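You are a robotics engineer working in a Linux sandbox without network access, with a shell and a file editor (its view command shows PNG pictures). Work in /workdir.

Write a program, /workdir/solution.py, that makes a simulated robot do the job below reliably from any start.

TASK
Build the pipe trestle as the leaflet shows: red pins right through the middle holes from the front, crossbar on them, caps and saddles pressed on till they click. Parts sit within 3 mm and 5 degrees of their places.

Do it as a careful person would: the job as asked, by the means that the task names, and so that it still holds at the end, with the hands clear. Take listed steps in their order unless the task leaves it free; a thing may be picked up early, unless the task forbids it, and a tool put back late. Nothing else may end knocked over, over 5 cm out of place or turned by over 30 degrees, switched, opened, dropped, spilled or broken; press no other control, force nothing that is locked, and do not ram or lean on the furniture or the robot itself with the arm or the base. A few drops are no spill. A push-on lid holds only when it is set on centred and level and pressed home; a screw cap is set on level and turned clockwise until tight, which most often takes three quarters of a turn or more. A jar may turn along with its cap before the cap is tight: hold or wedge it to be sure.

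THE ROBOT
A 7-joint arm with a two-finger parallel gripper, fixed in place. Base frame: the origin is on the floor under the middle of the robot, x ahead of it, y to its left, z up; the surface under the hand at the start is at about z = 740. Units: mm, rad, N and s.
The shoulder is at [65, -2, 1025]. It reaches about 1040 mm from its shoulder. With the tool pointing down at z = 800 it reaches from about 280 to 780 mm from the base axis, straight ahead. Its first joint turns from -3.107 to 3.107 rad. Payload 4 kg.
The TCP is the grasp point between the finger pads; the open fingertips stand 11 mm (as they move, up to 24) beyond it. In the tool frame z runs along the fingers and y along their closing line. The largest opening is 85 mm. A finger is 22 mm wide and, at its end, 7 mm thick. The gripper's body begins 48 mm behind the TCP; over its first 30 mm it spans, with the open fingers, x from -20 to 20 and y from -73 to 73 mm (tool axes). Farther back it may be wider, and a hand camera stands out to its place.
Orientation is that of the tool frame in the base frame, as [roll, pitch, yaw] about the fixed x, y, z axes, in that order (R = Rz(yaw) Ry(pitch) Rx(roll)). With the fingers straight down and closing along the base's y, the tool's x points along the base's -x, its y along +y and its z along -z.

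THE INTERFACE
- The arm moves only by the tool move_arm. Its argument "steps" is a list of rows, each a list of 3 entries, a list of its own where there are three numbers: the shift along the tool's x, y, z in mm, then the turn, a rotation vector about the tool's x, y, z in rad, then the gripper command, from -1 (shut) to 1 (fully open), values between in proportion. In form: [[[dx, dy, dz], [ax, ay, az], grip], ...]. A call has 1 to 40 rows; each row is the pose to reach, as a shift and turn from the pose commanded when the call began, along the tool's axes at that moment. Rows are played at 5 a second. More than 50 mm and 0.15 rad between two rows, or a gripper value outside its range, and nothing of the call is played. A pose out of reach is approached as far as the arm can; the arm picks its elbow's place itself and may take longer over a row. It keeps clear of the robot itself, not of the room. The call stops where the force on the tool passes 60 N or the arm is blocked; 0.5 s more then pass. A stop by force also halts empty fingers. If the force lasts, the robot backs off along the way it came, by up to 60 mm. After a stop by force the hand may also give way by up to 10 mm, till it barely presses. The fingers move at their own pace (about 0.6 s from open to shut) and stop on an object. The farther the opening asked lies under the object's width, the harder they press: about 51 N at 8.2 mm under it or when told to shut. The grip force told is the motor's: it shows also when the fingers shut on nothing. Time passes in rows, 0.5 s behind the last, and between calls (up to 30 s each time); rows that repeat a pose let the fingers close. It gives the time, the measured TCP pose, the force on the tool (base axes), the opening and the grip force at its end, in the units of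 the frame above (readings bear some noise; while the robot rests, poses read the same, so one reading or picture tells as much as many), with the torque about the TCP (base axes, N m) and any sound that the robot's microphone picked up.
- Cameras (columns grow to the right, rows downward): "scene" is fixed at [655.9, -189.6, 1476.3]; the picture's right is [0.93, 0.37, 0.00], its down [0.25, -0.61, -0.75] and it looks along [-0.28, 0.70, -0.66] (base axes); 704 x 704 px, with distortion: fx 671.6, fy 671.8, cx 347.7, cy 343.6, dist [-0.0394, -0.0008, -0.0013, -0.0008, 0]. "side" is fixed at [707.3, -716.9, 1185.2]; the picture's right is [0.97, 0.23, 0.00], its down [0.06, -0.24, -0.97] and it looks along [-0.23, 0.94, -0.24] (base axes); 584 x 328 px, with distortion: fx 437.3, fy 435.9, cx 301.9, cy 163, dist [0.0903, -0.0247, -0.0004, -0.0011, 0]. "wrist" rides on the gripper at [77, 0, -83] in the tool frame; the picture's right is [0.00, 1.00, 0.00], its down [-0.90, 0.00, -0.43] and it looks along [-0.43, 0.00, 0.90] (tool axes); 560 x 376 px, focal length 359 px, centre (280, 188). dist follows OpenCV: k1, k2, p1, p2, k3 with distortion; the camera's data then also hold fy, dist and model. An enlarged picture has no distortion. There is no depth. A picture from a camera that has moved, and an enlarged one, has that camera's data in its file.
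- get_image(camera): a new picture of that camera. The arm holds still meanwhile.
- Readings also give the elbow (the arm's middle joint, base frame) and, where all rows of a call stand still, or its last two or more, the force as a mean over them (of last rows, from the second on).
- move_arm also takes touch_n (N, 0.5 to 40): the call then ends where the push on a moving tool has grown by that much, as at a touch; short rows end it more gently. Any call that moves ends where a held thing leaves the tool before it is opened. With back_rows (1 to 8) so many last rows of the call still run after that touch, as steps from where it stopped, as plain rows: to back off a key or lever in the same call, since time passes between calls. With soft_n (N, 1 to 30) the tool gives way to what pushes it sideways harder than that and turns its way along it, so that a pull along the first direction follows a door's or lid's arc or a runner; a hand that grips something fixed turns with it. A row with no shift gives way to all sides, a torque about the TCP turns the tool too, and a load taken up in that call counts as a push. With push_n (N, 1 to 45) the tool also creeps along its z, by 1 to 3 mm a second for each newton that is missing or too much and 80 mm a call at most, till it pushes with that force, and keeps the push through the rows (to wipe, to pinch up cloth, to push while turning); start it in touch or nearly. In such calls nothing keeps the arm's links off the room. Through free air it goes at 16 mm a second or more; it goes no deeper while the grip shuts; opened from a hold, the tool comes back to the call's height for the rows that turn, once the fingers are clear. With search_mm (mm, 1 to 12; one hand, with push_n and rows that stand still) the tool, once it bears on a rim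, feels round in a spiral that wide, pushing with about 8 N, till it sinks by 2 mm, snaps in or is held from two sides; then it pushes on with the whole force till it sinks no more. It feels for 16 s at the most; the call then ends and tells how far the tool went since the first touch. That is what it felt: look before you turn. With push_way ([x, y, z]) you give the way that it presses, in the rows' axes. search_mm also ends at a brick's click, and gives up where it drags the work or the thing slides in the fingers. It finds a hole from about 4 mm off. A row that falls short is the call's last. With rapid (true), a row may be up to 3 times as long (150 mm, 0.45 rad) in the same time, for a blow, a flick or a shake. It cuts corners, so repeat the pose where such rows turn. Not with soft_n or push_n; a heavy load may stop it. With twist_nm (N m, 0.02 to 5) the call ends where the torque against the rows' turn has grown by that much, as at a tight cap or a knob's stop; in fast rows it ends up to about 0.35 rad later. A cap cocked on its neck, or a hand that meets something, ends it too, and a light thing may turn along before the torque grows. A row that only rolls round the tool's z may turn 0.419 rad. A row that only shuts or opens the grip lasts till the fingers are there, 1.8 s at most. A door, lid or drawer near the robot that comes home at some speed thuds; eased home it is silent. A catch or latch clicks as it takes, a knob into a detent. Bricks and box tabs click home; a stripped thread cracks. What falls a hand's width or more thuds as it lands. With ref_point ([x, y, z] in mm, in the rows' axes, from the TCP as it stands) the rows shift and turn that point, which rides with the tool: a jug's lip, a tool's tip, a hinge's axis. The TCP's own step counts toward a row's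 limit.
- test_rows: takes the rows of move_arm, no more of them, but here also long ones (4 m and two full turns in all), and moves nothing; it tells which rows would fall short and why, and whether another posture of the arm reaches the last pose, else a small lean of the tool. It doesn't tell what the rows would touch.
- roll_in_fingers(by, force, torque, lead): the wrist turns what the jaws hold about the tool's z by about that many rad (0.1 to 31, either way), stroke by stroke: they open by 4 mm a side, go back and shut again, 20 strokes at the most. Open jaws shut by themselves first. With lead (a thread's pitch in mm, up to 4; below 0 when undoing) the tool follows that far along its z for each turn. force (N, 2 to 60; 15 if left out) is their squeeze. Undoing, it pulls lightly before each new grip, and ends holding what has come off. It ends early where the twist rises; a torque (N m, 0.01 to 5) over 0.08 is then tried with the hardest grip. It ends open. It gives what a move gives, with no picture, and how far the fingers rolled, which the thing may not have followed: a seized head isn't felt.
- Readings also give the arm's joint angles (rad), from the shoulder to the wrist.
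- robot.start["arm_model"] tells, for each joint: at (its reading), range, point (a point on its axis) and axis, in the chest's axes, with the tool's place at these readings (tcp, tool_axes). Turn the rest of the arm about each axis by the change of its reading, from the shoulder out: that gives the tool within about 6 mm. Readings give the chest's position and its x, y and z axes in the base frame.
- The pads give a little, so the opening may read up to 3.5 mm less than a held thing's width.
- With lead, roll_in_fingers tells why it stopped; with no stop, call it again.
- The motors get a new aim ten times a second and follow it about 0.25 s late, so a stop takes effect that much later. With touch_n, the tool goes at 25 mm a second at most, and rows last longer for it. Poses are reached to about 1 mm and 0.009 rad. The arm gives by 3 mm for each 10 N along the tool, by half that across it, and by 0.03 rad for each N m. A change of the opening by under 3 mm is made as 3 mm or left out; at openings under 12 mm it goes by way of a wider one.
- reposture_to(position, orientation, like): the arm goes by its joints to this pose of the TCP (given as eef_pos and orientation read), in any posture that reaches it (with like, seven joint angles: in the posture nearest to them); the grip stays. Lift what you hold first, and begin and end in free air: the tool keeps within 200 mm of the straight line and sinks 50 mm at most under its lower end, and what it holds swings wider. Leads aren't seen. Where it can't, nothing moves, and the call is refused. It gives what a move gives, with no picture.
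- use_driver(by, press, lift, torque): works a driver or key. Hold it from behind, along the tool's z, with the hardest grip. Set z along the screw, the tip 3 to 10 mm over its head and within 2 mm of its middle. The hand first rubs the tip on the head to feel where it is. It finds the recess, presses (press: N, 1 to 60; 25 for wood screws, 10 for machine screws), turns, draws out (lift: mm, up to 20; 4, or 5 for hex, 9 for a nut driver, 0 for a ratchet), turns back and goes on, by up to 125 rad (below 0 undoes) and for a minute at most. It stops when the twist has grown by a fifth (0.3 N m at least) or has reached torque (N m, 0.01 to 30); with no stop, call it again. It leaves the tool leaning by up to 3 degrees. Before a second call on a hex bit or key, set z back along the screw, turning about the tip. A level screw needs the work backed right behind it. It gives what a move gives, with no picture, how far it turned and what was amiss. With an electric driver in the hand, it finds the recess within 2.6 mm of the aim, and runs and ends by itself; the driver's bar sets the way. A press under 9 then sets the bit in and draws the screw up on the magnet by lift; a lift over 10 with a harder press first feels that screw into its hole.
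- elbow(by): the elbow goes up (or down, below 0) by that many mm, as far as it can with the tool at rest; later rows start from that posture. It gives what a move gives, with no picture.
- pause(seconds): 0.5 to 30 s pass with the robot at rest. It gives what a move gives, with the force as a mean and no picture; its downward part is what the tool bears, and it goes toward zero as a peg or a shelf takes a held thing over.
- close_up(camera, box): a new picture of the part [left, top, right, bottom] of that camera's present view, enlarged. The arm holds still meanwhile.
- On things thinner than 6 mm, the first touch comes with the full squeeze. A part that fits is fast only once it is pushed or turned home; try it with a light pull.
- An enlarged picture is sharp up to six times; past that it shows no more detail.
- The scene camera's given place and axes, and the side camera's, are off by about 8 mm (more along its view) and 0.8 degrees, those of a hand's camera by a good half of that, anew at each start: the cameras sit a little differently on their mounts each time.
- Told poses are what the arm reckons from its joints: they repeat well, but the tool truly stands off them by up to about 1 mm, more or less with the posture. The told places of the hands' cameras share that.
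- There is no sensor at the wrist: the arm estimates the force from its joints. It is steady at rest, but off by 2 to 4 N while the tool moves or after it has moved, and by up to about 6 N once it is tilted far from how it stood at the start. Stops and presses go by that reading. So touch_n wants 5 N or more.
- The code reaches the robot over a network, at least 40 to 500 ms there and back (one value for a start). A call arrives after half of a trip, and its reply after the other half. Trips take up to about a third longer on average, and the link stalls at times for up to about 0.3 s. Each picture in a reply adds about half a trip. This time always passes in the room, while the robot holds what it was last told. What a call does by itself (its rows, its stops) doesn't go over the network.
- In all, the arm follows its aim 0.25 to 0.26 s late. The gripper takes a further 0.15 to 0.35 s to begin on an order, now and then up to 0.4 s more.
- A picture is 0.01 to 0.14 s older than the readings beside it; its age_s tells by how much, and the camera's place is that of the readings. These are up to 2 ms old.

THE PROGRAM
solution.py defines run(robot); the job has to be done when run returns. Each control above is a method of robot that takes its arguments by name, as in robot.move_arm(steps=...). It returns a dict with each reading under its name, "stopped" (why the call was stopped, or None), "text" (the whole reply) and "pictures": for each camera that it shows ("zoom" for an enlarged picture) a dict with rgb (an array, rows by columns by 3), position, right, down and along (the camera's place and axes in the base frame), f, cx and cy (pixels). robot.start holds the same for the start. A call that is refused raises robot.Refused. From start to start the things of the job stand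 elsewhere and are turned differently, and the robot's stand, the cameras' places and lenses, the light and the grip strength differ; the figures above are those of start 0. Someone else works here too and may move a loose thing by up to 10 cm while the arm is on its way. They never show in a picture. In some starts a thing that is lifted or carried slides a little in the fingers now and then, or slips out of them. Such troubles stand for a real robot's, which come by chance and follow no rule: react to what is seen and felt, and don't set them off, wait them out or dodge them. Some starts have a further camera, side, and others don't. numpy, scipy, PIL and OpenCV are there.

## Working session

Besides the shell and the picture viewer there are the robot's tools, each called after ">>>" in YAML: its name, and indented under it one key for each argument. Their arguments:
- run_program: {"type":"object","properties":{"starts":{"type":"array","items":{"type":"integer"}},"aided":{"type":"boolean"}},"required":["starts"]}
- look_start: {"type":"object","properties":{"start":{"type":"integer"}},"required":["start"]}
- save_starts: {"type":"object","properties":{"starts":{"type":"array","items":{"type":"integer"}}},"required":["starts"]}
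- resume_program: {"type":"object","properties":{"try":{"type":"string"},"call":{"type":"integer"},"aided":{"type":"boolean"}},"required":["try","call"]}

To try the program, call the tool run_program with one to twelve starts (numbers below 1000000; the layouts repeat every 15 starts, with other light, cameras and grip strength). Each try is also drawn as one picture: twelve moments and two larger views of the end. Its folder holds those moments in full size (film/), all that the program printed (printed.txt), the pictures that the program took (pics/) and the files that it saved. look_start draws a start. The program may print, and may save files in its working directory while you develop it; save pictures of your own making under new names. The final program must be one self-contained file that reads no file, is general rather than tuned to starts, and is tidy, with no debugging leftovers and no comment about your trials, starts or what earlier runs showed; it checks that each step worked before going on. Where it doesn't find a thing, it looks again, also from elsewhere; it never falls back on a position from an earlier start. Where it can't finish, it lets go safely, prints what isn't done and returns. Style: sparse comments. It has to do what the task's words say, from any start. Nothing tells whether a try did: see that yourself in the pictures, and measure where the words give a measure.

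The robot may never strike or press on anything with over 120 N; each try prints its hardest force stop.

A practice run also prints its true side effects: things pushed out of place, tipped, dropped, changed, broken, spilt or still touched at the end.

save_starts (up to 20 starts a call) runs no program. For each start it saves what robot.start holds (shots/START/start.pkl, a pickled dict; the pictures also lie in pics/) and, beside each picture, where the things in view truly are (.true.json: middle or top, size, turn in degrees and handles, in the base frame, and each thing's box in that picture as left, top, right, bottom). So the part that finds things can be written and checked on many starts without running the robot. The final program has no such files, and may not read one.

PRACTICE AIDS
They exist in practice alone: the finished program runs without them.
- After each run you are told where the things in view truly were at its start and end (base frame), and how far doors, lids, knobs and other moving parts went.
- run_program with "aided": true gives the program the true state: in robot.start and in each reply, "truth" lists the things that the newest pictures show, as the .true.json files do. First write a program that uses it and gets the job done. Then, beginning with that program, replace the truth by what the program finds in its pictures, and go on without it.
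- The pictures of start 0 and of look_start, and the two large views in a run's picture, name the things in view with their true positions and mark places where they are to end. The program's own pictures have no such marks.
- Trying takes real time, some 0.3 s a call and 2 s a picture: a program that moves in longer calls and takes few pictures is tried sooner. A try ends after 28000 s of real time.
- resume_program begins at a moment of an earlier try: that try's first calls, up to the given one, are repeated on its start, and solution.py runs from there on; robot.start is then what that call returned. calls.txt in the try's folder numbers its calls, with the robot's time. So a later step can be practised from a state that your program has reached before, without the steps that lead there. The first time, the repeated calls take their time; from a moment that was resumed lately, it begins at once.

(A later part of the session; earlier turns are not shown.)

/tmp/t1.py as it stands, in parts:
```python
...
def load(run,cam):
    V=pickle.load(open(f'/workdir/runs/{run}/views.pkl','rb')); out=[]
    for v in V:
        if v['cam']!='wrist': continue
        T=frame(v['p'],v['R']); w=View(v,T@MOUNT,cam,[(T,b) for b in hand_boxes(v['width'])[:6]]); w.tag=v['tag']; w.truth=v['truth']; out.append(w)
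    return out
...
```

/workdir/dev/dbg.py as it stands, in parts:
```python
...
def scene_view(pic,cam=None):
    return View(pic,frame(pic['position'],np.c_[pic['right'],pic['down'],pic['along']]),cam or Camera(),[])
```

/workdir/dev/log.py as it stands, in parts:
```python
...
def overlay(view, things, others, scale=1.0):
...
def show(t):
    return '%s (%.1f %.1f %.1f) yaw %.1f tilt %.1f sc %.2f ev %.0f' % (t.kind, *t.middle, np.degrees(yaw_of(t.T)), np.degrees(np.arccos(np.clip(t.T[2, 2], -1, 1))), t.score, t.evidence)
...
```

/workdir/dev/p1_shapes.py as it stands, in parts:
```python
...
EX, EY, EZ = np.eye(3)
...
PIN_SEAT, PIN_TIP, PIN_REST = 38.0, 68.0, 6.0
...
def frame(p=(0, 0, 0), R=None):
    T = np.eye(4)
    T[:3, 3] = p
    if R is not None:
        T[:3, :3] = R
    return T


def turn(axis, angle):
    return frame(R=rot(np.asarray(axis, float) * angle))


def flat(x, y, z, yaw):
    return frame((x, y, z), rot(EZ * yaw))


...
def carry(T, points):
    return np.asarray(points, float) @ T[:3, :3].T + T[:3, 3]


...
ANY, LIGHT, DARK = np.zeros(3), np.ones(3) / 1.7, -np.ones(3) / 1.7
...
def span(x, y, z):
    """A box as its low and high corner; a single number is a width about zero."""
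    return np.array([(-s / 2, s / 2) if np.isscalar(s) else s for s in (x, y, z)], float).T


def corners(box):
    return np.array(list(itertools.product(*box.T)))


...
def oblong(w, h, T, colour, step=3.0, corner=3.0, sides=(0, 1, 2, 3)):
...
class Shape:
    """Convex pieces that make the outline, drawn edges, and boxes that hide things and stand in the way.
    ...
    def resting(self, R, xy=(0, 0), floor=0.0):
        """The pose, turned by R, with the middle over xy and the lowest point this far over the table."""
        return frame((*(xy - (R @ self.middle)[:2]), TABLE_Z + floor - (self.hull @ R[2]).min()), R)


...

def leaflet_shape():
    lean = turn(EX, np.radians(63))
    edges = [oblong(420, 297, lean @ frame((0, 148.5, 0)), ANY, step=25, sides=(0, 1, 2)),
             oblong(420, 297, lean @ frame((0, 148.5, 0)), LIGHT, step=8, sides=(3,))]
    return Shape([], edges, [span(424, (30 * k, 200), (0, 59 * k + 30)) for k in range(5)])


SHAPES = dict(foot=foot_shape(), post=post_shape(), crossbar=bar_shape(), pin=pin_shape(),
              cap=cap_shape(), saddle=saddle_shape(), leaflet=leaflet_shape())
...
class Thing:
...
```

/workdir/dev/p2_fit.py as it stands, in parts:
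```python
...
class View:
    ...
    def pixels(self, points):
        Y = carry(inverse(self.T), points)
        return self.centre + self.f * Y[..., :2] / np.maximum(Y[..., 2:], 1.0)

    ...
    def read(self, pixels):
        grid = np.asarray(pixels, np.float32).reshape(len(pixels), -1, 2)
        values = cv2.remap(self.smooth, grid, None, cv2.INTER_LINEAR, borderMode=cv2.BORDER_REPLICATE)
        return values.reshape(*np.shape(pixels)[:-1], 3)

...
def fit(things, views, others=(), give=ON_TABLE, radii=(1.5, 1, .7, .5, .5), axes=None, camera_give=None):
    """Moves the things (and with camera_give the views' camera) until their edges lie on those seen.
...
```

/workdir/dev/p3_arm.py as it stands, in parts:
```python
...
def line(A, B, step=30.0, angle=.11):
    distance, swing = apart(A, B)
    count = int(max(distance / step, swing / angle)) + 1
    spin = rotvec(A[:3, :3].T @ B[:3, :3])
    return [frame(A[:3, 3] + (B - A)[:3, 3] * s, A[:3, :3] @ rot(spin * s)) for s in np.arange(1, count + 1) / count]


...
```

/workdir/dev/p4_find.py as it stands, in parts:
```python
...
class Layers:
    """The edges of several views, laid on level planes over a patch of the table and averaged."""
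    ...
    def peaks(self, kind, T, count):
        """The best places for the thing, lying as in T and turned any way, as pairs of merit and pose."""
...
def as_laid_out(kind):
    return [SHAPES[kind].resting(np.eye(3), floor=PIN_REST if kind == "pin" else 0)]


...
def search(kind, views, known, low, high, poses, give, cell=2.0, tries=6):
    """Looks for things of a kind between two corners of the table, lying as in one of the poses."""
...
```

```bash
cd /workdir && cat dev/p4_find.py dev/p5_work.py
```

```text
# ---------------------------------------------------------------- finding things

FROM_ABOVE = View(dict(rgb=np.zeros((600, 600, 3)), f=1000.0, cx=300, cy=300),
                  frame((0, 0, TABLE_Z + 1400)) @ DOWN, Camera(), [])


class Layers:
    """The edges of several views, laid on level planes over a patch of the table and averaged."""

    def __init__(self, views, known, low, high, cell, border):
        self.cell, self.pad = cell, int(border / cell) + 2
        self.low = np.asarray(low, float)
        self.size = tuple(int(n) for n in (np.asarray(high) - self.low) / cell + 1)
        middle = np.r_[(self.low + high) / 2, TABLE_Z]
        self.views = [(view, cv2.GaussianBlur(view.rgb, (0, 0), max(.6, .55 * cell * view.scale(middle))),
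                       view.free_of(known)) for view in views]
        self.fields = {}

    def field(self, z, colour):
        z = round(z / 4) * 4
        if (z, *colour) not in self.fields:
            size = tuple(n + 2 * self.pad for n in self.size)
            plane = np.array([[self.cell, 0, 0], [0, self.cell, 0], [0, 0, z], [0, 0, 1.0]])
            plane[:2, 2] = self.low - self.pad * self.cell
            total = np.zeros((3, *size[::-1]), np.float32)
            for view, rgb, free in self.views:
                K = np.array([[view.f, 0, view.centre[0], 0], [0, view.f, view.centre[1], 0], [0, 0, 1, 0]])
                H = K @ inverse(view.T) @ plane
                valid = cv2.warpPerspective(free, H, size, flags=cv2.WARP_INVERSE_MAP | cv2.INTER_NEAREST)
                x, y, w, h = cv2.boundingRect(valid)
                if w * h < 9:
                    continue
                image = rgb @ np.float32(colour) if any(colour) else rgb
                image = cv2.warpPerspective(image, H @ [[1, 0, x], [0, 1, y], [0, 0, 1]], (w, h),
                                            flags=cv2.WARP_INVERSE_MAP | cv2.INTER_LINEAR,
                                            borderMode=cv2.BORDER_REPLICATE)
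                gx, gy = (cv2.Sobel(image, -1, *d, scale=1 / 8) for d in ((1, 0), (0, 1)))
                if any(colour):
                    a, b, weight = gx, gy, cv2.magnitude(gx, gy) + 4
                else:
                    xx, yy, xy = (cv2.transform(p, np.ones((1, 3))) for p in (gx * gx, gy * gy, gx * gy))
                    a, b, weight = xx - yy, 2 * xy, xx + yy + 30
                total[:, y:y + h, x:x + w] += np.stack([a / weight, b / weight, np.ones_like(a)]) * valid[y:y + h, x:x + w]
            self.fields[(z, *colour)] = total[:2] / (total[2] + .4)
        return self.fields[(z, *colour)]

    def match(self, points, angles, colours):
        """How well edges at these places, with normals at these angles, are met at each shift."""
        w, h = self.size
        total = np.zeros((h, w), np.float32)
        for (x, y, z), angle, colour in zip(points, angles, colours):
            i, j = round(y / self.cell) + self.pad, round(x / self.cell) + self.pad
            a, b = self.field(z, colour)[:, i:i + h, j:j + w]
            angle = angle if any(colour) else 2 * angle
            cv2.scaleAdd(a, np.cos(angle), total, total)
            cv2.scaleAdd(b, np.sin(angle), total, total)
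        return total / len(points)

    def peaks(self, kind, T, count):
        """The best places for the thing, lying as in T and turned any way, as pairs of merit and pose."""
        thing = Thing(kind, T)
        X, normal, colours = edge_samples(thing, FROM_ABOVE, [])
        pick = np.unique(np.linspace(0, len(X) - 1, 70).astype(int))
        X, angles, colours = X[pick], np.arctan2(-normal[pick, 1], normal[pick, 0]), [tuple(c) for c in colours[pick]]
        circuit = 2 * np.pi / (thing.shape.symmetry if abs(T[2, 2]) > .999 else 1)
        turns = max(4, int(circuit * np.linalg.norm(X[:, :2], axis=1).max() / (2.2 * self.cell)))
        best, best_yaw = np.full((2, *self.size[::-1]), -1, np.float32)
        for yaw in np.arange(turns) * circuit / turns:
            merit = self.match(carry(turn(EZ, yaw), X), angles + yaw, colours)
            best_yaw[merit > best] = yaw
            np.maximum(best, merit, out=best)
        found = []
        for _ in range(count):
            i, j = np.unravel_index(best.argmax(), best.shape)
            found.append((best[i, j], flat(*self.low + self.cell * np.array([j, i]), 0, best_yaw[i, j]) @ T))
            cv2.circle(best, (int(j), int(i)), int(16 / self.cell), -1, -1)
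        return found


def as_laid_out(kind):
    return [SHAPES[kind].resting(np.eye(3), floor=PIN_REST if kind == "pin" else 0)]


def as_fallen(kind):
    shape = SHAPES[kind]
    return [shape.resting(R, floor=floor) for R in shape.rests for floor in (0, PLATE_TOP)]


def as_leaning(kind):
    shape, poses = SHAPES[kind], []
    for R, axis, floor in itertools.product(shape.rests, (0, 1), (0, PLATE_TOP)):
        extent = np.ptp(shape.hull @ R.T, axis=0)
        step = min(16 / extent[1 - axis], .45)
        if extent[2] < 100:
            for angle in np.arange(step, .7, step):
                poses += [shape.resting(rot(np.eye(3)[axis] * a) @ R, floor=floor) for a in (angle, -angle)]
    return poses


def views_of(point, views, most=5):
    showing = [view for view in views if view.inside(view.pixels(point))]
    return sorted(showing, key=lambda view: -view.scale(point))[:most]


def reversed_poses(thing):
    """Poses that fill nearly the same room as the thing's own."""
    middle = thing.shape.middle
    turns = dict(post=[turn(EX, np.pi)], foot=[turn(EZ, np.pi)],
                 crossbar=[turn(EX, k * np.pi / 2) for k in (1, 2, 3)]).get(thing.kind, [])
    return [thing.T @ frame(middle) @ R @ frame(-middle) for R in turns]


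def best_of(kind, poses, views, known, give, radii=(4, 2.5, 1.5, 1, .7, .5)):
    """The things that these poses lead to, the best first and none in another's place."""
    things = []
    for T in poses:
        thing = Thing(kind, T)
        near = views_of(thing.middle, views)
        fit([thing], near, known, give, radii)
        options = [thing] + [Thing(kind, T) for T in (reversed_poses(thing) if thing.score > .4 else [])]
        for other in options[1:]:
            fit([other], near, known, give, radii[2:])
        things.append(max(options, key=lambda t: t.evidence))
    kept = []
    for thing in sorted(things, key=lambda t: -t.evidence):
        taken = [s for other in [*known, *kept] if other.kind != "leaflet" for s in other.solids()]
        if thing.score > .45 and clearance([np.eye(4)], thing.solids(), taken)[0] > -4:
            kept.append(thing)
    return kept


def search(kind, views, known, low, high, poses, give, cell=2.0, tries=6):
    """Looks for things of a kind between two corners of the table, lying as in one of the poses."""
    masks = [s for other in known for s in other.solids()[other.kind == "foot":]]
    layers = Layers(views, masks, low, high, cell, 1.2 * SHAPES[kind].radius + 10)
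    peaks = [peak for T in poses for peak in layers.peaks(kind, T, max(2, tries // len(poses)))]
    peaks.sort(key=lambda peak: -peak[0])
    log_search(kind, views, known, low, high, poses, give, cell, tries, peaks)  #dbg
    return best_of(kind, [T for _, T in peaks[:tries]], views, known, give)


def table_mask(view, colour):
    """Which pixels have the table's hue."""
    def tint(rgb):
        return rgb / (rgb.sum(-1, keepdims=True) + 20) - 1 / 3

    own = tint(colour) - tint(colour).mean()
    seen = tint(cv2.GaussianBlur(view.rgb, (0, 0), 1.5))
    seen -= seen.mean(-1, keepdims=True)
    return np.linalg.norm(seen - own, axis=-1) < .6 * np.linalg.norm(own)


def table_colour(view, foot):
    angles = np.linspace(0, 2 * np.pi, 60)
    ring = carry(foot.T, np.c_[190 * np.cos(angles), 100 * np.sin(angles), 0 * angles])
    return np.median(view.read(view.pixels(ring)[None])[0], axis=0)


def walls(outline_points):
    """Upright slabs along those edges of the table, as far as it was seen, that face away from the robot."""
    hull = cv2.approxPolyDP(cv2.convexHull(np.float32(outline_points)), 15, True)[:, 0]
    slabs = []
    for a, b in zip(hull, np.roll(hull, -1, 0)):
        out = unit((b - a)[::-1] * (1, -1))
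        out *= np.sign(out @ (a - hull.mean(0)))
        if out @ a > 300:
            slabs.append((flat(*(a + b) / 2, 0, np.arctan2(out[1], out[0])),
                          span((0, 300), np.linalg.norm(b - a) + 100, (0, 2000))))
    return slabs


# ---------------------------------------------------------------- handling the parts

class Grip:
    """Where the pads meet a part: a point in its frame, the turn from its y to the closing line, and the width."""

    def __init__(self, point, across, width, bites, cost=0.0):
        self.point, self.across, self.width, self.bites, self.cost = point, across, width, bites, cost

    def poses(self, tilt):
        for bite, flip in itertools.product(self.bites, (0, np.pi)):
            yield bite, (frame(self.point) @ turn(EZ, self.across + flip) @ DOWN @ turn(EY, tilt)
                         @ frame((0, 0, bite - tip_reach(self.width))))


GRIPS = dict(post=[Grip((0, 0, 152), 0, 30, (16,)), Grip((0, 0, 152), np.pi / 2, 30, (16,))],
             pin=[Grip((0, -5, 0), np.pi / 2, 18, (6,))],
             crossbar=[Grip((0, 0, 18), 0, 30, (10,))],
             cap=[Grip((0, 0, 16.5), 0, 34, (8,)), Grip((0, 0, 16.5), np.pi / 2, 34, (8,))],
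             saddle=[Grip((0, 0, 18), 0, 37, (10,))])
TILTS = np.radians([0, 6, -6, 12, -12, 18, -18, 25, -25, 33, -33])
PLAY = 24.0


def top_spots(thing):
    points = carry(thing.T, thing.shape.corners)
    return points[points[:, 2] > points[:, 2].max() - 22]


def mouth(T, x, z, half=19):
    return carry(T, [(x + a, b, z) for a in (-half, half) for b in (-half, half)])


class Builder:
    def __init__(self, robot):
        self.robot, self.arm = robot, Arm(robot)
        self.camera = Camera()
        self.things = []
        self.room = [(frame(), span(4000, 4000, (0, TABLE_Z)))]
        self.held = self.in_hand = None
        picture = robot.start["pictures"]["wrist"]
        self.lens = {key: picture[key] for key in ("f", "cx", "cy")}
        self.size = np.array(picture["rgb"].shape[1::-1])

    # What stands where

    def follow(self):
        if self.held:
            self.held.T = self.arm.T @ self.in_hand

    def fixed(self, *without):
        return self.room + [s for t in self.things if t is not self.held and t not in without for s in t.solids()]

    def carried(self, width=None):
        solids = [(frame(), box) for box in hand_boxes(self.arm.width if width is None else width)]
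        return solids + ([(self.in_hand, box) for box in self.held.shape.boxes] if self.held else [])

    def go(self, T, rest=3):
        self.arm.raise_elbow()
        if not self.arm.play(route(self.arm.aim, T, self.carried(), self.fixed()), rest):
            raise Trouble("the arm was stopped on its way")
        self.follow()

    # Looking

    def snap(self, spots=None, margin=10):
        """A picture from the hand, enlarged around the spots if any are given."""
        told, box = self.arm.T @ MOUNT, None
        if spots is not None:
            Y = carry(inverse(told @ self.camera.fix), spots)
            uv = self.lens["f"] * Y[:, :2] / Y[:, 2:] + (self.lens["cx"], self.lens["cy"])
            part = max(((np.ptp(uv, axis=0) + 2 * margin * self.lens["f"] / Y[:, 2].min()) / self.size).max(), .25)
            if part < .85:
                low = np.clip((uv.min(0) + uv.max(0) - self.size * part) / 2, 0, self.size * (1 - part))
                box = [int(v) for v in (*low, *(low + self.size * part))]
        if box:
            picture = self.robot.close_up(camera="wrist", box=box)["pictures"]["zoom"]
        else:
            picture = self.robot.get_image(camera="wrist")["pictures"]["wrist"]
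        return View(picture, told, self.camera, [(self.arm.T, b) for b in hand_boxes(self.arm.width)[:6]])

    def vantage(self, spots, R, margin=10):
        """The handiest pose, turned as R or leaning from it, from which the spots are in full view."""
        middle, carried, fixed = spots.mean(0), self.carried(), self.fixed()
        blinds = carried[:6] + carried[len(hand_boxes(0)):]
        inward = unit(np.cross(middle - SHOULDER, EZ))
        options = sorted(itertools.product((0, 25, 50), (0, 30, -30, 65, -65), (55, 75, 100, 130, 170, 210, 260, 330),
                                           (0, .15, .3, .5)), key=lambda o: o[2] + abs(o[1]) + o[0] / 4 + o[3] * 400)
        best = None
        for x, y, z, lean in options:
            T = frame(middle, rot(inward * lean) @ R) @ frame((-x, -y, -z))
            eye = T @ MOUNT
            Y = carry(inverse(eye), spots)
            seen = ((np.abs(Y[:, :2]) + margin) * self.lens["f"] < Y[:, 2:] * self.size / 2).all(1)
            seen &= ~hidden(carry(inverse(T), spots), MOUNT[:3, 3], blinds, 2)
            if (best and seen.mean() <= best[0]) or not reachable(T) or clearance([T], carried, fixed) < 12:
                continue
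            best = seen.mean(), T
            if seen.all():
                break
        if not best:
            raise Trouble("there is no place to look from")
        return best[1]

    def look(self, spots, R, margin=10):
        self.go(self.vantage(spots, R, margin))
        return self.snap(spots, margin)

    def refit(self, thing, views, give=ON_TABLE, **options):
        fit([thing], views, [t for t in self.things if t is not thing], give, **options)
        log_fit(self, thing, views)  #dbg
        return thing.score

    def calibrate(self):
        """Looks at the foot from all round and finds both its pose and how the camera sits on the hand."""
        foot, views = self.foot, []
        bearing = polar(foot.T)[0]
        for spin, lean, distance in ((-2.4, 0, 300), (-1.6, .2, 230), (-.8, 0, 380), (0, 0, 230), (0, .35, 300),
                                     (.8, .1, 230), (1.6, 0, 380), (2.4, .2, 260)):
            for more, farther in itertools.product((0, .12, .25, .4), (0, 70)):
                R = from_polar((bearing, 0, 0, 0, -lean - more, spin))[:3, :3]
                T = frame(foot.middle, R) @ frame((distance + farther) * -unit(np.array([-.25, 0, 1])) - MOUNT[:3, 3])
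                if reachable(T) and clearance([T], self.carried(), self.fixed()) > 35:
                    self.go(T)
                    views.append(self.snap())
                    break
        self.refit(foot, views, np.array([30, 30, .3, 0, 0, .5]), radii=(14, 10, 6, 4, 2.5, 1.5, 1, 1),
                   camera_give=np.array([5, 5, 7, .012, .012, .012]))
        log("mount", len(views), self.camera.fix[:3, 3], rotvec(self.camera.fix[:3, :3]) * 100)  #dbg

    # Taking and setting

    def plan(self, part, goal, way, depth):
        """The best grip for taking the part where it lies and bringing it to the goal."""
        best = None
        fixed = self.fixed(part)
        for grip, tilt in itertools.product(GRIPS[part.kind], TILTS):
            hand = self.carried(grip.width + PLAY)
            for bite, G in grip.poses(tilt):
                take = part.T @ G
                if not (reachable(take) and reachable(shifted(take, EZ * 45))):
                    continue
                room = clearance([take, shifted(take, EZ * 30)], hand, fixed[1:], 20)
                if room < 3 or clearance([take], self.carried(grip.width), fixed[:1]) < 2:
                    continue
                for S in part.shape.turns:
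                    put = goal @ S @ G
                    poses = [put, shifted(put, -way * (depth + 8))]
                    if not all(map(reachable, poses)):
                        continue
                    gap = clearance(poses, self.carried(grip.width + 10), fixed, 8)
                    cost = (abs(tilt) * 60 + grip.cost - room / 2 - gap + abs(polar(take)[5]) + abs(polar(put)[5])
                            + 4 * abs(polar(put)[5]) * abs(tilt))
                    if gap > 1 and (not best or cost < best[0]):
                        best = cost, grip, G, S, tilt
        if not best:
            raise Trouble(f"no grip suits the {part.kind}")
        log("plan", part.kind, "tilt", np.degrees(best[4]), "cost", best[0], "spins", polar(part.T @ best[2])[5], polar(goal @ best[3] @ best[2])[5])  #dbg
        return best[1:4]

    def take(self, part, grip, G):
        arm = self.arm
        view = self.look(top_spots(part), (part.T @ G)[:3, :3])
        if self.refit(part, [view], radii=(8, 5, 3, 1.5, .8, .5)) < .4:
            raise Trouble(f"the {part.kind} is not where it was")
        T = part.T @ G
        arm.opening = grip.width + PLAY
        self.go(shifted(T, EZ * 42), 0)
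        if not arm.slide(T, touch_n=10, rest=0):
            raise Trouble(f"the fingers met something over the {part.kind}")
        arm.trim(T)
        arm.set_opening(0)
        if abs(arm.width - grip.width) > 4:
            raise Trouble(f"the fingers did not get the {part.kind}")
        self.held = part
        slack = inverse(arm.T) @ T
        self.in_hand = frame(slack[:3, 3] * (1, 0, 1), rot(rotvec(slack[:3, :3]) * EY)) @ inverse(G)
        arm.slide(shifted(T, EZ * 30))
        self.follow()

    def check_hold(self):
        part = self.held
        view = self.snap(carry(part.T, part.shape.corners), 6)
        before = part.T
        self.refit(part, [view], np.array([8, .5, 8, .005, .2, .01]), axes=self.arm.T[:3, :3], radii=(5, 3, 1.5, .8, .5, .4))
        log_hold(self, before, "free")  #dbg
        part.T = before
        self.refit(part, [view], np.array([2, .5, 0, 0, 0, .005]), axes=self.arm.T[:3, :3], radii=(1.5, .8, .5, .4))
        log_hold(self, before, "firm")  #dbg
        self.in_hand = inverse(self.arm.T) @ part.T

    def release(self, grip):
        self.arm.set_opening(grip.width + 12)
        self.held = None
        self.arm.slide(shifted(self.arm.aim, EZ * 40))

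    def install(self, kind, goal, sight, way, depth, tip, press):
        arm = self.arm
        part = min((t for t in self.things if t.kind == kind and not t.placed),
                   key=lambda t: np.linalg.norm(t.middle - goal()[:3, 3]))
        grip, G, S = self.plan(part, goal(), way, depth)
        self.take(part, grip, G)
        sight((goal() @ S @ G)[:3, :3])
        self.go(shifted(goal() @ S @ inverse(self.in_hand), -way * (depth + 16)))
        self.check_hold()
        T = goal() @ S @ inverse(self.in_hand)
        arm.trim(shifted(T, -way * (depth + 4)), carry(self.in_hand, tip))
        arm.slide(shifted(T, way * 4), step=3, touch_n=8)
        self.follow()
        log("left", kind, (goal()[:3, 3] - part.T[:3, 3]), "force", arm.force)  #dbg
        if press:
            for force in (15, 30, 45):
                arm.play([arm.aim], 5, push_n=force, push_way=(arm.aim[:3, :3].T @ way).tolist())
                self.follow()
                log("pressed", force, (goal()[:3, 3] - part.T[:3, 3]), "force", arm.force)  #dbg
                if "snap" in arm.text:
                    break
        self.release(grip)
        part.T, part.placed = goal() @ S, True
        view = self.look(top_spots(part), arm.aim[:3, :3])
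        self.refit(part, [view], np.array([3, 3, 3, .01, .01, .05]))
        log("off goal", kind, (inverse(goal() @ S) @ part.T)[:3, 3], np.degrees(rotvec((inverse(goal() @ S) @ part.T)[:3, :3])))  #dbg
        return part

    def build(self):
        self.survey()
        foot, posts = self.foot, {}
        self.calibrate()
        for x in (-POST_X, POST_X):
            def sight(R):
                self.refit(foot, [self.look(mouth(foot.T, x, SOCKET_TOP), R, 30)], np.array([5, 5, 0, 0, 0, .002]))
            posts[x] = self.install("post", lambda: foot.T @ frame((x, 0, PLATE_TOP)), sight, -EZ, 42, (0, 0, 0), False)

        def sight_post(x, R):
            post = posts[x]
            post.T = flat(*carry(post.T, (0, 0, 170))[:2], TABLE_Z + PLATE_TOP, yaw_of(post.T))
            self.refit(post, [self.look(top_spots(post), R)], np.array([3, 3, 0, 0, 0, .02]))

        def on_post(x, y, z):
            return flat(*posts[x].T[:3, 3], yaw_of(foot.T)) @ frame((0, y, z))

        for x in (-POST_X, POST_X):
            self.install("pin", lambda: on_post(x, -PIN_SEAT, MIDDLE_HOLE), lambda R: sight_post(x, R), foot.T[:3, 1], 45,
                         (0, PIN_TIP, 0), False)

        def bar_goal():
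            a, b = (posts[x].T[:3, 3] for x in (-POST_X, POST_X))
            return flat(*(a + b) / 2, np.arctan2(*(b - a)[1::-1])) @ frame((0, 0, MIDDLE_HOLE + 4.5))

        bar = self.install("crossbar", bar_goal, lambda R: [sight_post(x, R) for x in posts], -EZ, 71, (0, 0, 0), False)
        for x in (-POST_X, POST_X):
            self.install("cap", lambda: posts[x].T @ frame((0, 0, POST_LENGTH - CAP_PLUG)), lambda R: sight_post(x, R), -EZ,
                         CAP_PLUG, (0, 0, 0), True)
        for x in (-SADDLE_X, SADDLE_X):
            def sight(R):
                self.refit(bar, [self.look(mouth(bar.T, x, BAR_TOP), R, 25)], np.array([3, 3, 0, 0, 0, .003]))
            self.install("saddle", lambda: bar.T @ frame((x, 0, BAR_TOP - SADDLE_LEG)), sight, -EZ, SADDLE_LEG, (0, 0, 0), True)


def run(robot):
    try:
        Builder(robot).build()
    except Trouble as trouble:
        print("Not done:", trouble)
```

```bash
cd /workdir && cat dev/log.py dev/aided.py dev/dbg.py tools/build.py tools/brief.sh; ls dev tools runs
```

```text
import pickle, time, re
np.set_printoptions(precision=2, suppress=True, linewidth=200)
_LOG = open("log.txt", "w")
_STATE = dict(truth=None, n=0, calls=0)
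KIND = {'trestle foot': 'foot', 'sleeved crossbar': 'crossbar', 'trestle post': 'post', 'locking pin': 'pin', 'post cap': 'cap', 'pipe saddle': 'saddle'}
def log(*a):
    print("[%d]" % _STATE["calls"], *["%.2f" % v if isinstance(v, float) else v for v in a], file=_LOG, flush=True)
def log_move(arm, batch, options, reply):
    lines = [l for l in reply["text"].splitlines() if not re.match(r"(time_s|eef_pos|orientation|contact_force|moment|gripper_width|finger_force|joint angles|elbow|chest|mean force|truth|joints allow)", l)]
    err = arm.T[:3, 3] - batch[-1][:3, 3]
    log("  mv t=%.0f" % reply["time_s"], len(batch), arm.T[:3, 3].round(1), "err", err.round(1), (rotvec(arm.T[:3, :3] @ batch[-1][:3, :3].T) * 1000).round(0), "F", arm.force.round(0), "w", arm.width, "j3,7", round(arm.joints[2], 2), round(arm.joints[6], 2),
        {k: v for k, v in options.items() if k != "push_way"} or "", reply["stopped"] or "", " | ".join(lines)[:260])
def overlay(view, things, others, scale=1.0):
    im = np.clip(view.rgb[:, :, ::-1], 0, 255).astype(np.uint8).copy()
    for t in things:
        X, n, c = edge_samples(t, view, [s for o in others if o is not t for s in o.solids()])
        if len(X) < 1: continue
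        off, st = find_edges(view, view.pixels(X), n, c, max(1.6, view.scale(t.middle) * .8))
        for u, o, s in zip(view.pixels(X), off, st):
            good = s > 5 and abs(o) < max(.9, .45 * view.scale(t.middle))
            cv2.circle(im, (int(round(u[0] * 4)), int(round(u[1] * 4))), 4, (0, 255, 255) if good else (255, 0, 255), -1, cv2.LINE_AA, 2)
    return im
def show(t):
    return '%s (%.1f %.1f %.1f) yaw %.1f tilt %.1f sc %.2f ev %.0f' % (t.kind, *t.middle, np.degrees(yaw_of(t.T)), np.degrees(np.arccos(np.clip(t.T[2, 2], -1, 1))), t.score, t.evidence)
def log_fit(b, thing, views):
    _STATE["n"] += 1
    truth = [t for t in _STATE["truth"] or [] if KIND.get(t["name"]) == thing.kind]
    near = min(truth, key=lambda t: np.linalg.norm(thing.middle - t["centre"])) if truth else None
    log("fit#%d" % _STATE["n"], show(thing), ("true %s %s" % (near["centre"], near["yaw"])) if near else "")
    if views:
        im = overlay(views[-1], [thing], b.things)
        cv2.putText(im, "%d %s %.2f" % (_STATE["n"], thing.kind, thing.score), (4, 18), 0, .6, (255, 255, 255), 2, cv2.LINE_AA)
        cv2.imwrite("fit%03d.jpg" % _STATE["n"], im, [cv2.IMWRITE_JPEG_QUALITY, 88])
def log_hold(b, before, tag):
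    R = b.arm.T[:3, :3]; part = b.held
    log("hold", tag, part.kind, "shift", R.T @ (part.middle - carry(before, part.shape.middle)), "turn", np.degrees(R.T @ rotvec(part.T[:3, :3] @ before[:3, :3].T)), "sc", float(part.score))
class _Spy:
    def __init__(self, robot):
        self._robot = robot; self.start = robot.start; self.Refused = robot.Refused
        _STATE["truth"] = robot.start.get("truth")
    def __getattr__(self, name):
        f = getattr(self._robot, name)
        def call(**kw):
            r = f(**kw); _STATE["calls"] += 1
            if r.get("truth") and r.get("pictures"): _STATE["truth"] = r["truth"]
            return r
        return call
_run = run
def run(robot):
    t = time.process_time()
    try:
        _run(_Spy(robot))
    finally:
        log("cpu", time.process_time() - t)
def true_thing(t):
    k = KIND[t['name']]; T = flat(*t['centre'], np.radians(t['yaw'])); th = Thing(k, T); th.T = T @ frame(-th.shape.middle)
    if k != 'pin' and abs(th.T[2, 3] - 740) < 1.1: th.T[2, 3] = 740
    return th
def _survey(self):
    seen = list(self.robot.start["truth"])
    seen += self.robot.get_image(camera="scene")["truth"]
    foot = true_thing([t for t in seen if t["name"] == "trestle foot"][0])
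    self.arm.play(arc(polar(self.arm.aim), np.r_[polar(foot.T)[0] - .5, 400, 1130, 0, 0, 0]), 2)
    seen += self.robot.get_image(camera="scene")["truth"]
    for t in seen:
        if t["name"] in KIND:
            th = true_thing(t)
            if not any(o.kind == th.kind and np.linalg.norm(o.middle - th.middle) < 15 for o in self.things): self.things.append(th)
    self.foot = [t for t in self.things if t.kind == "foot"][0]
    log("survey", len(self.things))
Builder.survey = _survey
import sys,pickle,glob,time,os
sys.path.insert(0,'/workdir/tools'); from mont import mont
for f in sorted(glob.glob('/workdir/dev/p[0-9]_*.py')): exec(compile(''.join(l if '#dbg' not in l else '\n' for l in open(f)),f,'exec'))
np.set_printoptions(precision=2,suppress=True,linewidth=170)
_s=open('/workdir/dev/log.py').read()
exec(_s[_s.index('KIND ='):_s.index('def log(')]); exec(_s[_s.index('def overlay'):_s.index('def log_fit')])
_s=open('/workdir/dev/aided.py').read(); exec(_s[:_s.index('def _survey')])
def scene_view(pic,cam=None):
    return View(pic,frame(pic['position'],np.c_[pic['right'],pic['down'],pic['along']]),cam or Camera(),[])
#!/usr/bin/env python3
"""build.py [final|dev|aided]"""
import sys,glob,re
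mode=sys.argv[1] if len(sys.argv)>1 else 'dev'
src=''.join(open(f).read() for f in sorted(glob.glob('/workdir/dev/p[0-9]_*.py')))
if mode=='final':
    src=''.join(l for l in src.splitlines(True) if '#dbg' not in l)
else:
    src+='\n\n'+open('/workdir/dev/log.py').read()
    for extra in sys.argv[2:]: src+='\n\n'+open('/workdir/dev/'+extra+'.py').read()
compile(src,'solution.py','exec')
open('/workdir/solution.py','w').write(src); print(mode,len(src.splitlines()),'lines')
#!/bin/bash
# brief.sh RUN : key lines of the logs
for d in /workdir/runs/$1_start*; do echo "== $d: $(tail -n 3 $d/printed.txt | tr '\n' ' ' | cut -c1-200)"; grep -E "${2:-!!}" $d/log.txt | cut -c1-${3:-190}; done
dev:
aided.py
base0.py
dbg.py
log.py
meas.py
p1_shapes.py
p2_fit.py
p3_arm.py
p4_find.py
p5_work.py
sliptest.py

runs:
002_start0
003_start4
004_start4
005_start10
005_start13
005_start4
006_start4
007_start4
008_start3
009_start0
009_start1
009_start4
009_start7
009_start8
009_start9
010_start0
010_start18
010_start22
010_start25
010_start33
010_start37
010_start40
010_start44

tools:
brief.sh
build.py
mont.py
```

View /workdir/start0/pics/000_scene.png

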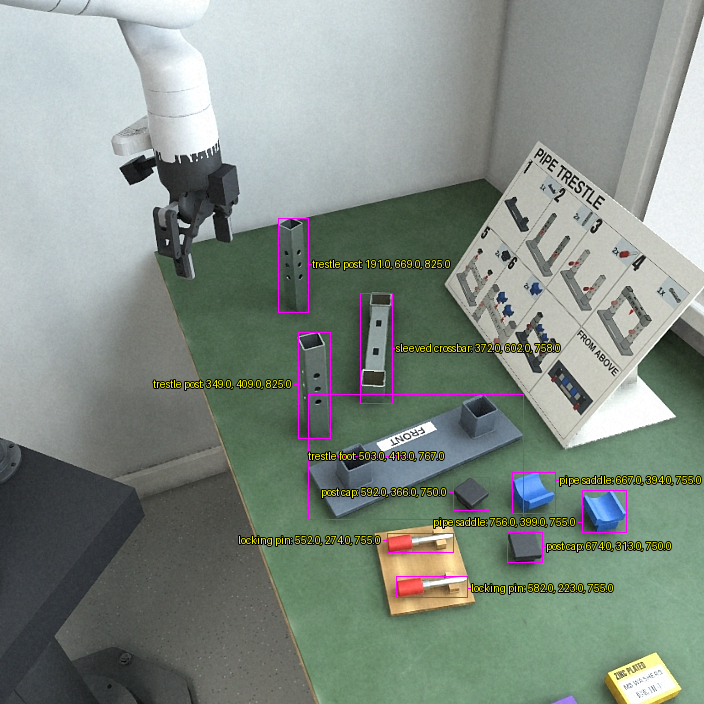

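```bash
cd /workdir && ls shots/0 shots/0/pics && python3 -c "
import json
for s in range(15):
    t=json.load(open('shots/%d/pics/000_scene.true.json'%s))
    t=t if isinstance(t,list) else t.get('things',t)
    if s==0:
        for x in t: print(x)
    print(s,[ (x['name'],x.get('centre'),x.get('size'),x.get('yaw')) for x in t if 'leaf' in x['name'] or 'foot' in x['name']])
"
```

```text
shots/0:
pics
start.pkl

shots/0/pics:
000_scene.json
000_scene.png
000_scene.true.json
000_side.json
000_side.png
000_side.true.json
000_wrist.json
000_wrist.png
000_wrist.true.json
{'name': 'trestle foot', 'centre': [503.0, 413.0, 767.0], 'size': [300.0, 90.0, 54.0], 'yaw': -131.0, 'tilt': 0, 'foot_top_z': [740.0, 794.0], 'box': [308, 394, 523, 519]}
{'name': 'sleeved crossbar', 'centre': [372.0, 602.0, 758.0], 'size': [237.0, 37.0, 36.0], 'yaw': -73.0, 'tilt': 0, 'foot_top_z': [740.0, 776.0], 'box': [360, 293, 392, 403]}
{'name': 'trestle post', 'centre': [349.0, 409.0, 825.0], 'size': [30.0, 30.0, 170.0], 'yaw': -137.0, 'tilt': 0, 'foot_top_z': [740.0, 910.0], 'box': [298, 332, 330, 438]}
{'name': 'locking pin', 'centre': [552.0, 274.0, 755.0], 'size': [18.0, 83.0, 18.0], 'yaw': -59.0, 'tilt': 0, 'foot_top_z': [746.0, 764.0], 'box': [387, 533, 453, 552]}
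{'name': 'trestle post', 'centre': [191.0, 669.0, 825.0], 'size': [30.0, 30.0, 170.0], 'yaw': -108.0, 'tilt': 0, 'foot_top_z': [740.0, 910.0], 'box': [278, 218, 308, 312]}
{'name': 'locking pin', 'centre': [582.0, 223.0, 755.0], 'size': [18.0, 83.0, 18.0], 'yaw': -59.0, 'tilt': 0, 'foot_top_z': [746.0, 764.0], 'box': [396, 576, 467, 597]}
{'name': 'post cap', 'centre': [592.0, 366.0, 750.0], 'size': [34.0, 34.0, 21.0], 'yaw': -29.0, 'tilt': 0, 'foot_top_z': [740.0, 761.0], 'box': [453, 477, 489, 510]}
{'name': 'pipe saddle', 'centre': [667.0, 394.0, 755.0], 'size': [40.0, 37.0, 31.0], 'yaw': -46.0, 'tilt': 0, 'foot_top_z': [740.0, 771.0], 'box': [512, 472, 555, 513]}
{'name': 'post cap', 'centre': [674.0, 313.0, 750.0], 'size': [34.0, 34.0, 21.0], 'yaw': 116.0, 'tilt': 0, 'foot_top_z': [740.0, 761.0], 'box': [507, 532, 542, 562]}
{'name': 'pipe saddle', 'centre': [756.0, 399.0, 755.0], 'size': [40.0, 37.0, 31.0], 'yaw': -146.0, 'tilt': 0, 'foot_top_z': [740.0, 771.0], 'box': [582, 490, 626, 532]}
0 [('trestle foot', [503.0, 413.0, 767.0], [300.0, 90.0, 54.0], -131.0)]
1 [('trestle foot', [368.0, 491.0, 767.0], [300.0, 90.0, 54.0], 138.0)]
2 [('trestle foot', [509.0, 475.0, 767.0], [300.0, 90.0, 54.0], 133.0)]
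3 [('trestle foot', [552.0, 112.0, 767.0], [300.0, 90.0, 54.0], -114.0)]
4 [('trestle foot', [451.0, 326.0, 767.0], [300.0, 90.0, 54.0], 136.0)]
5 [('trestle foot', [516.0, 384.0, 767.0], [300.0, 90.0, 54.0], -109.0)]
6 [('trestle foot', [391.0, 511.0, 767.0], [300.0, 90.0, 54.0], 131.0)]
7 [('trestle foot', [548.0, 97.0, 767.0], [300.0, 90.0, 54.0], 67.0)]
8 [('trestle foot', [443.0, 298.0, 767.0], [300.0, 90.0, 54.0], 6.0)]
9 [('trestle foot', [393.0, 294.0, 767.0], [300.0, 90.0, 54.0], 14.0), ('leaflet', [555.0, 614.0, 873.0], [420.0, 193.0, 265.0], -43.0)]
10 [('trestle foot', [512.0, -19.0, 767.0], [300.0, 90.0, 54.0], -90.0)]
11 [('trestle foot', [487.0, 280.0, 767.0], [300.0, 90.0, 54.0], 49.0)]
12 [('trestle foot', [471.0, 344.0, 767.0], [300.0, 90.0, 54.0], 46.0)]
13 [('trestle foot', [364.0, 304.0, 767.0], [300.0, 90.0, 54.0], 131.0)]
14 [('trestle foot', [482.0, -4.0, 767.0], [300.0, 90.0, 54.0], 84.0), ('leaflet', [793.0, -28.0, 873.0], [420.0, 193.0, 265.0], -107.0)]
```

```bash
cd /workdir && mkdir -p tmp && cat > tmp/lf.py <<'E'
exec(open('/workdir/dev/dbg.py').read())
import json
ims=[]
for s,(x,y,yaw) in {4:(623,521,-47),9:(555,614,-43),14:(793,-28,-107),3:(814,35,-81)}.items():
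    st=pickle.load(open('shots/%d/start.pkl'%s,'rb'))
    v=scene_view(st['pictures']['scene'])
    im=np.clip(v.rgb[:,:,::-1],0,255).astype(np.uint8).copy()
    T=flat(x,y,740,np.radians(yaw))
    c=corners(span(420,193,(0,265)))
    uv=v.pixels(carry(T,c))
    for i in range(8):
        for j in range(i):
            if (np.abs(c[i]-c[j])>0).sum()==1: cv2.line(im,tuple(uv[i].astype(int)),tuple(uv[j].astype(int)),(255,0,255),1)
    L=T@frame((0,-96.5,0))@turn(EX,np.radians(63))
    q=v.pixels(carry(L,[(-210,0,0),(210,0,0),(210,297,0),(-210,297,0)]))
    cv2.polylines(im,[q.astype(np.int32)],True,(0,0,255),1)
    ims.append(im)
cv2.imwrite('tmp/lf.png',np.vstack([np.hstack(ims[:2]),np.hstack(ims[2:])]))
E
python3 tmp/lf.py
```

```text
(no output)
```

View /workdir/tmp/lf.png

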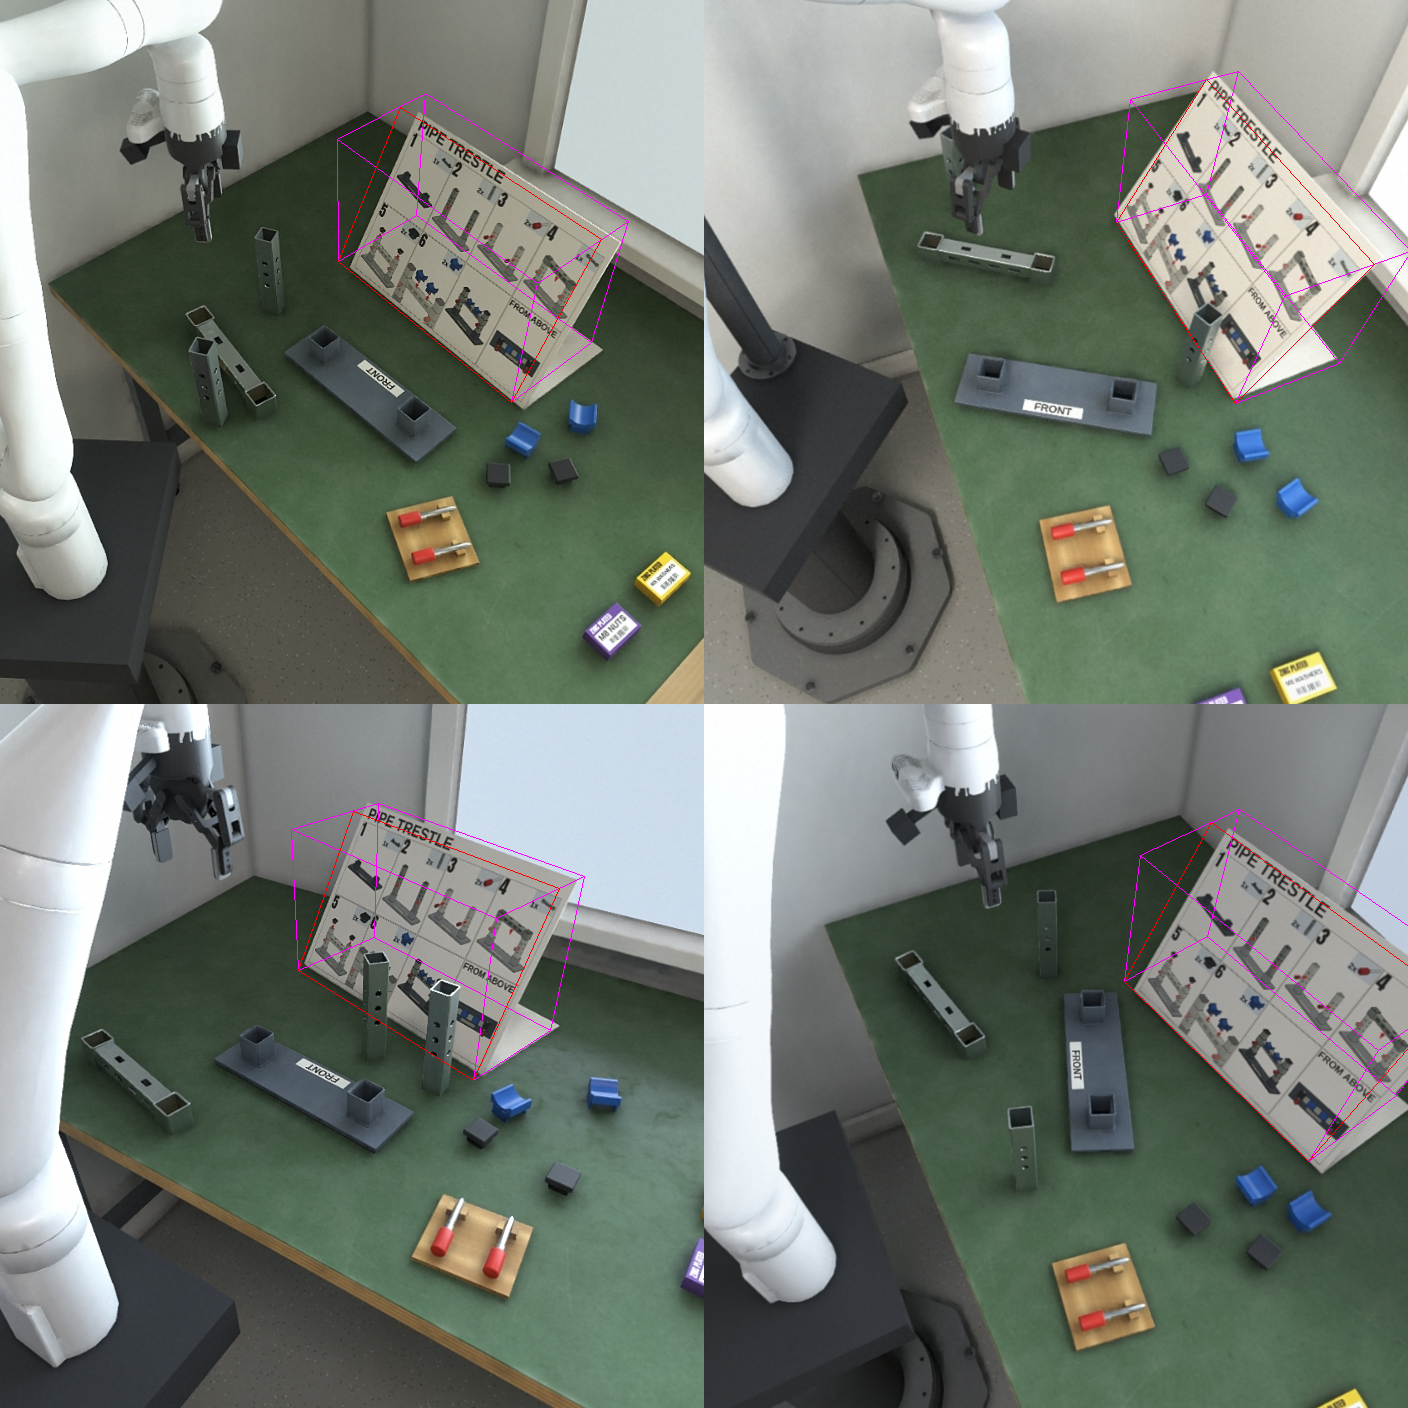

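```bash
cd /workdir && python3 - <<'E'
import re
s=open('dev/p1_shapes.py').read()
a=s.index('def leaflet_shape'); b=s.index('SHAPES = dict')
s=s[:a]+'''def leaflet_shape():
    edges = [oblong(420, 300, frame(), ANY, step=16, sides=(0, 1, 2)), oblong(420, 300, frame(), LIGHT, step=12, sides=(3,))]
    return Shape([], edges, [span(420, 300, (-4, 0))], rests=((60, 0),))


'''+s[b:]
open('dev/p1_shapes.py','w').write(s)
s=open('dev/p4_find.py').read()
s=s.replace('''    return [SHAPES[kind].resting(np.eye(3), floor=PIN_REST if kind == "pin" else 0)]''','''    shape = SHAPES[kind]
    return [shape.resting(shape.rests[0], floor=PIN_REST if kind == "pin" else 0)]''')
open('dev/p4_find.py','w').write(s)
E
cat > tmp/lf2.py <<'E'
exec(open('/workdir/dev/dbg.py').read())
ims=[]
for s in range(15):
    st=pickle.load(open('shots/%d/start.pkl'%s,'rb'))
    v=scene_view(st['pictures']['scene'])
    t=time.time()
    foot=search('foot',[v],[],(0,-600),(850,800),as_laid_out('foot'),np.array([30,30,15,0,0,.5]),3.0,4)[0]
    layers=Layers([v],[],(200,-600),(1100,1000),5.0,330)
    pk=layers.peaks('leaflet',as_laid_out('leaflet')[0],4)
    ths=[]
    for m,T in pk:
        th=Thing('leaflet',T); fit([th],[v],[foot],np.array([30,30,15,.05,.05,.5]),(15,10,6,4,2.5,1.5)); ths.append(th)
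    print(s,'%.1fs'%(time.time()-t),[round(float(m),2) for m,_ in pk],[round(t.score,2) for t in ths],show(ths[0]))
    ims.append(overlay(v,ths[:1],[foot]))
rows=[np.hstack([cv2.resize(i,(352,352),interpolation=cv2.INTER_AREA) for i in ims[k:k+5]]) for k in (0,5,10)]
cv2.imwrite('tmp/lf.png',np.vstack(rows))
E
python3 tmp/lf2.py
```

```text
0 1.2s [0.45, 0.38, 0.37, 0.32] [np.float64(0.96), np.float64(0.9), np.float64(0.7), np.float64(0.68)] leaflet (633.1 705.8 869.9) yaw -50.4 tilt 60.8 sc 0.96 ev 47
1 1.1s [0.44, 0.39, 0.36, 0.32] [np.float64(0.95), np.float64(0.83), np.float64(0.95), np.float64(0.83)] leaflet (535.7 727.2 880.5) yaw -30.1 tilt 60.3 sc 0.95 ev 48
2 1.2s [0.41, 0.36, 0.35, 0.33] [np.float64(0.88), np.float64(1.0), np.float64(0.75), np.float64(0.41)] leaflet (767.0 516.9 866.4) yaw -38.0 tilt 60.5 sc 0.88 ev 34
3 1.0s [0.48, 0.38, 0.34, 0.32] [np.float64(0.97), np.float64(0.72), np.float64(0.63), np.float64(0.91)] leaflet (793.8 8.3 876.9) yaw -81.8 tilt 59.8 sc 0.97 ev 43
4 1.0s [0.51, 0.39, 0.38, 0.34] [np.float64(0.98), np.float64(0.72), np.float64(0.68), np.float64(0.94)] leaflet (626.2 493.4 871.4) yaw -47.6 tilt 59.9 sc 0.98 ev 51
5 1.0s [0.51, 0.43, 0.38, 0.35] [np.float64(0.98), np.float64(0.91), np.float64(0.69), np.float64(0.89)] leaflet (782.2 523.4 873.3) yaw -40.5 tilt 59.6 sc 0.98 ev 45
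6 1.0s [0.38, 0.36, 0.33, 0.31] [np.float64(0.93), np.float64(0.89), np.float64(0.6), np.float64(0.53)] leaflet (709.2 541.4 875.5) yaw -42.8 tilt 59.8 sc 0.93 ev 40
7 1.0s [0.46, 0.43, 0.36, 0.35] [np.float64(0.98), np.float64(0.93), np.float64(0.68), np.float64(0.61)] leaflet (766.7 -73.0 871.3) yaw -93.6 tilt 59.2 sc 0.98 ev 45
8 1.0s [0.38, 0.36, 0.32, 0.32] [np.float64(0.95), np.float64(0.77), np.float64(0.84), np.float64(0.87)] leaflet (631.9 556.7 891.3) yaw -59.1 tilt 59.6 sc 0.95 ev 48
9 1.0s [0.47, 0.37, 0.36, 0.35] [np.float64(0.94), np.float64(0.46), np.float64(0.9), np.float64(0.6)] leaflet (535.8 596.5 886.3) yaw -42.9 tilt 59.9 sc 0.94 ev 47
10 1.0s [0.44, 0.39, 0.38, 0.34] [np.float64(0.97), np.float64(0.97), np.float64(0.97), np.float64(0.74)] leaflet (711.7 -82.2 881.6) yaw -97.0 tilt 59.5 sc 0.97 ev 50
11 1.0s [0.48, 0.42, 0.41, 0.4] [np.float64(0.95), np.float64(0.75), np.float64(0.69), np.float64(0.61)] leaflet (640.2 489.0 887.6) yaw -45.2 tilt 60.0 sc 0.95 ev 48
12 1.1s [0.44, 0.41, 0.36, 0.36] [np.float64(0.94), np.float64(0.93), np.float64(0.97), np.float64(0.66)] leaflet (644.3 586.6 877.7) yaw -49.7 tilt 59.8 sc 0.94 ev 47
13 1.0s [0.5, 0.41, 0.37, 0.36] [np.float64(0.92), np.float64(0.76), np.float64(0.71), np.float64(0.36)] leaflet (601.0 526.2 890.3) yaw -40.8 tilt 60.7 sc 0.92 ev 44
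14 1.0s [0.39, 0.3, 0.3, 0.3] [np.float64(0.62), np.float64(0.88), np.float64(0.58), 0.0] leaflet (795.9 -26.5 874.9) yaw -104.7 tilt 58.8 sc 0.62 ev 16
```

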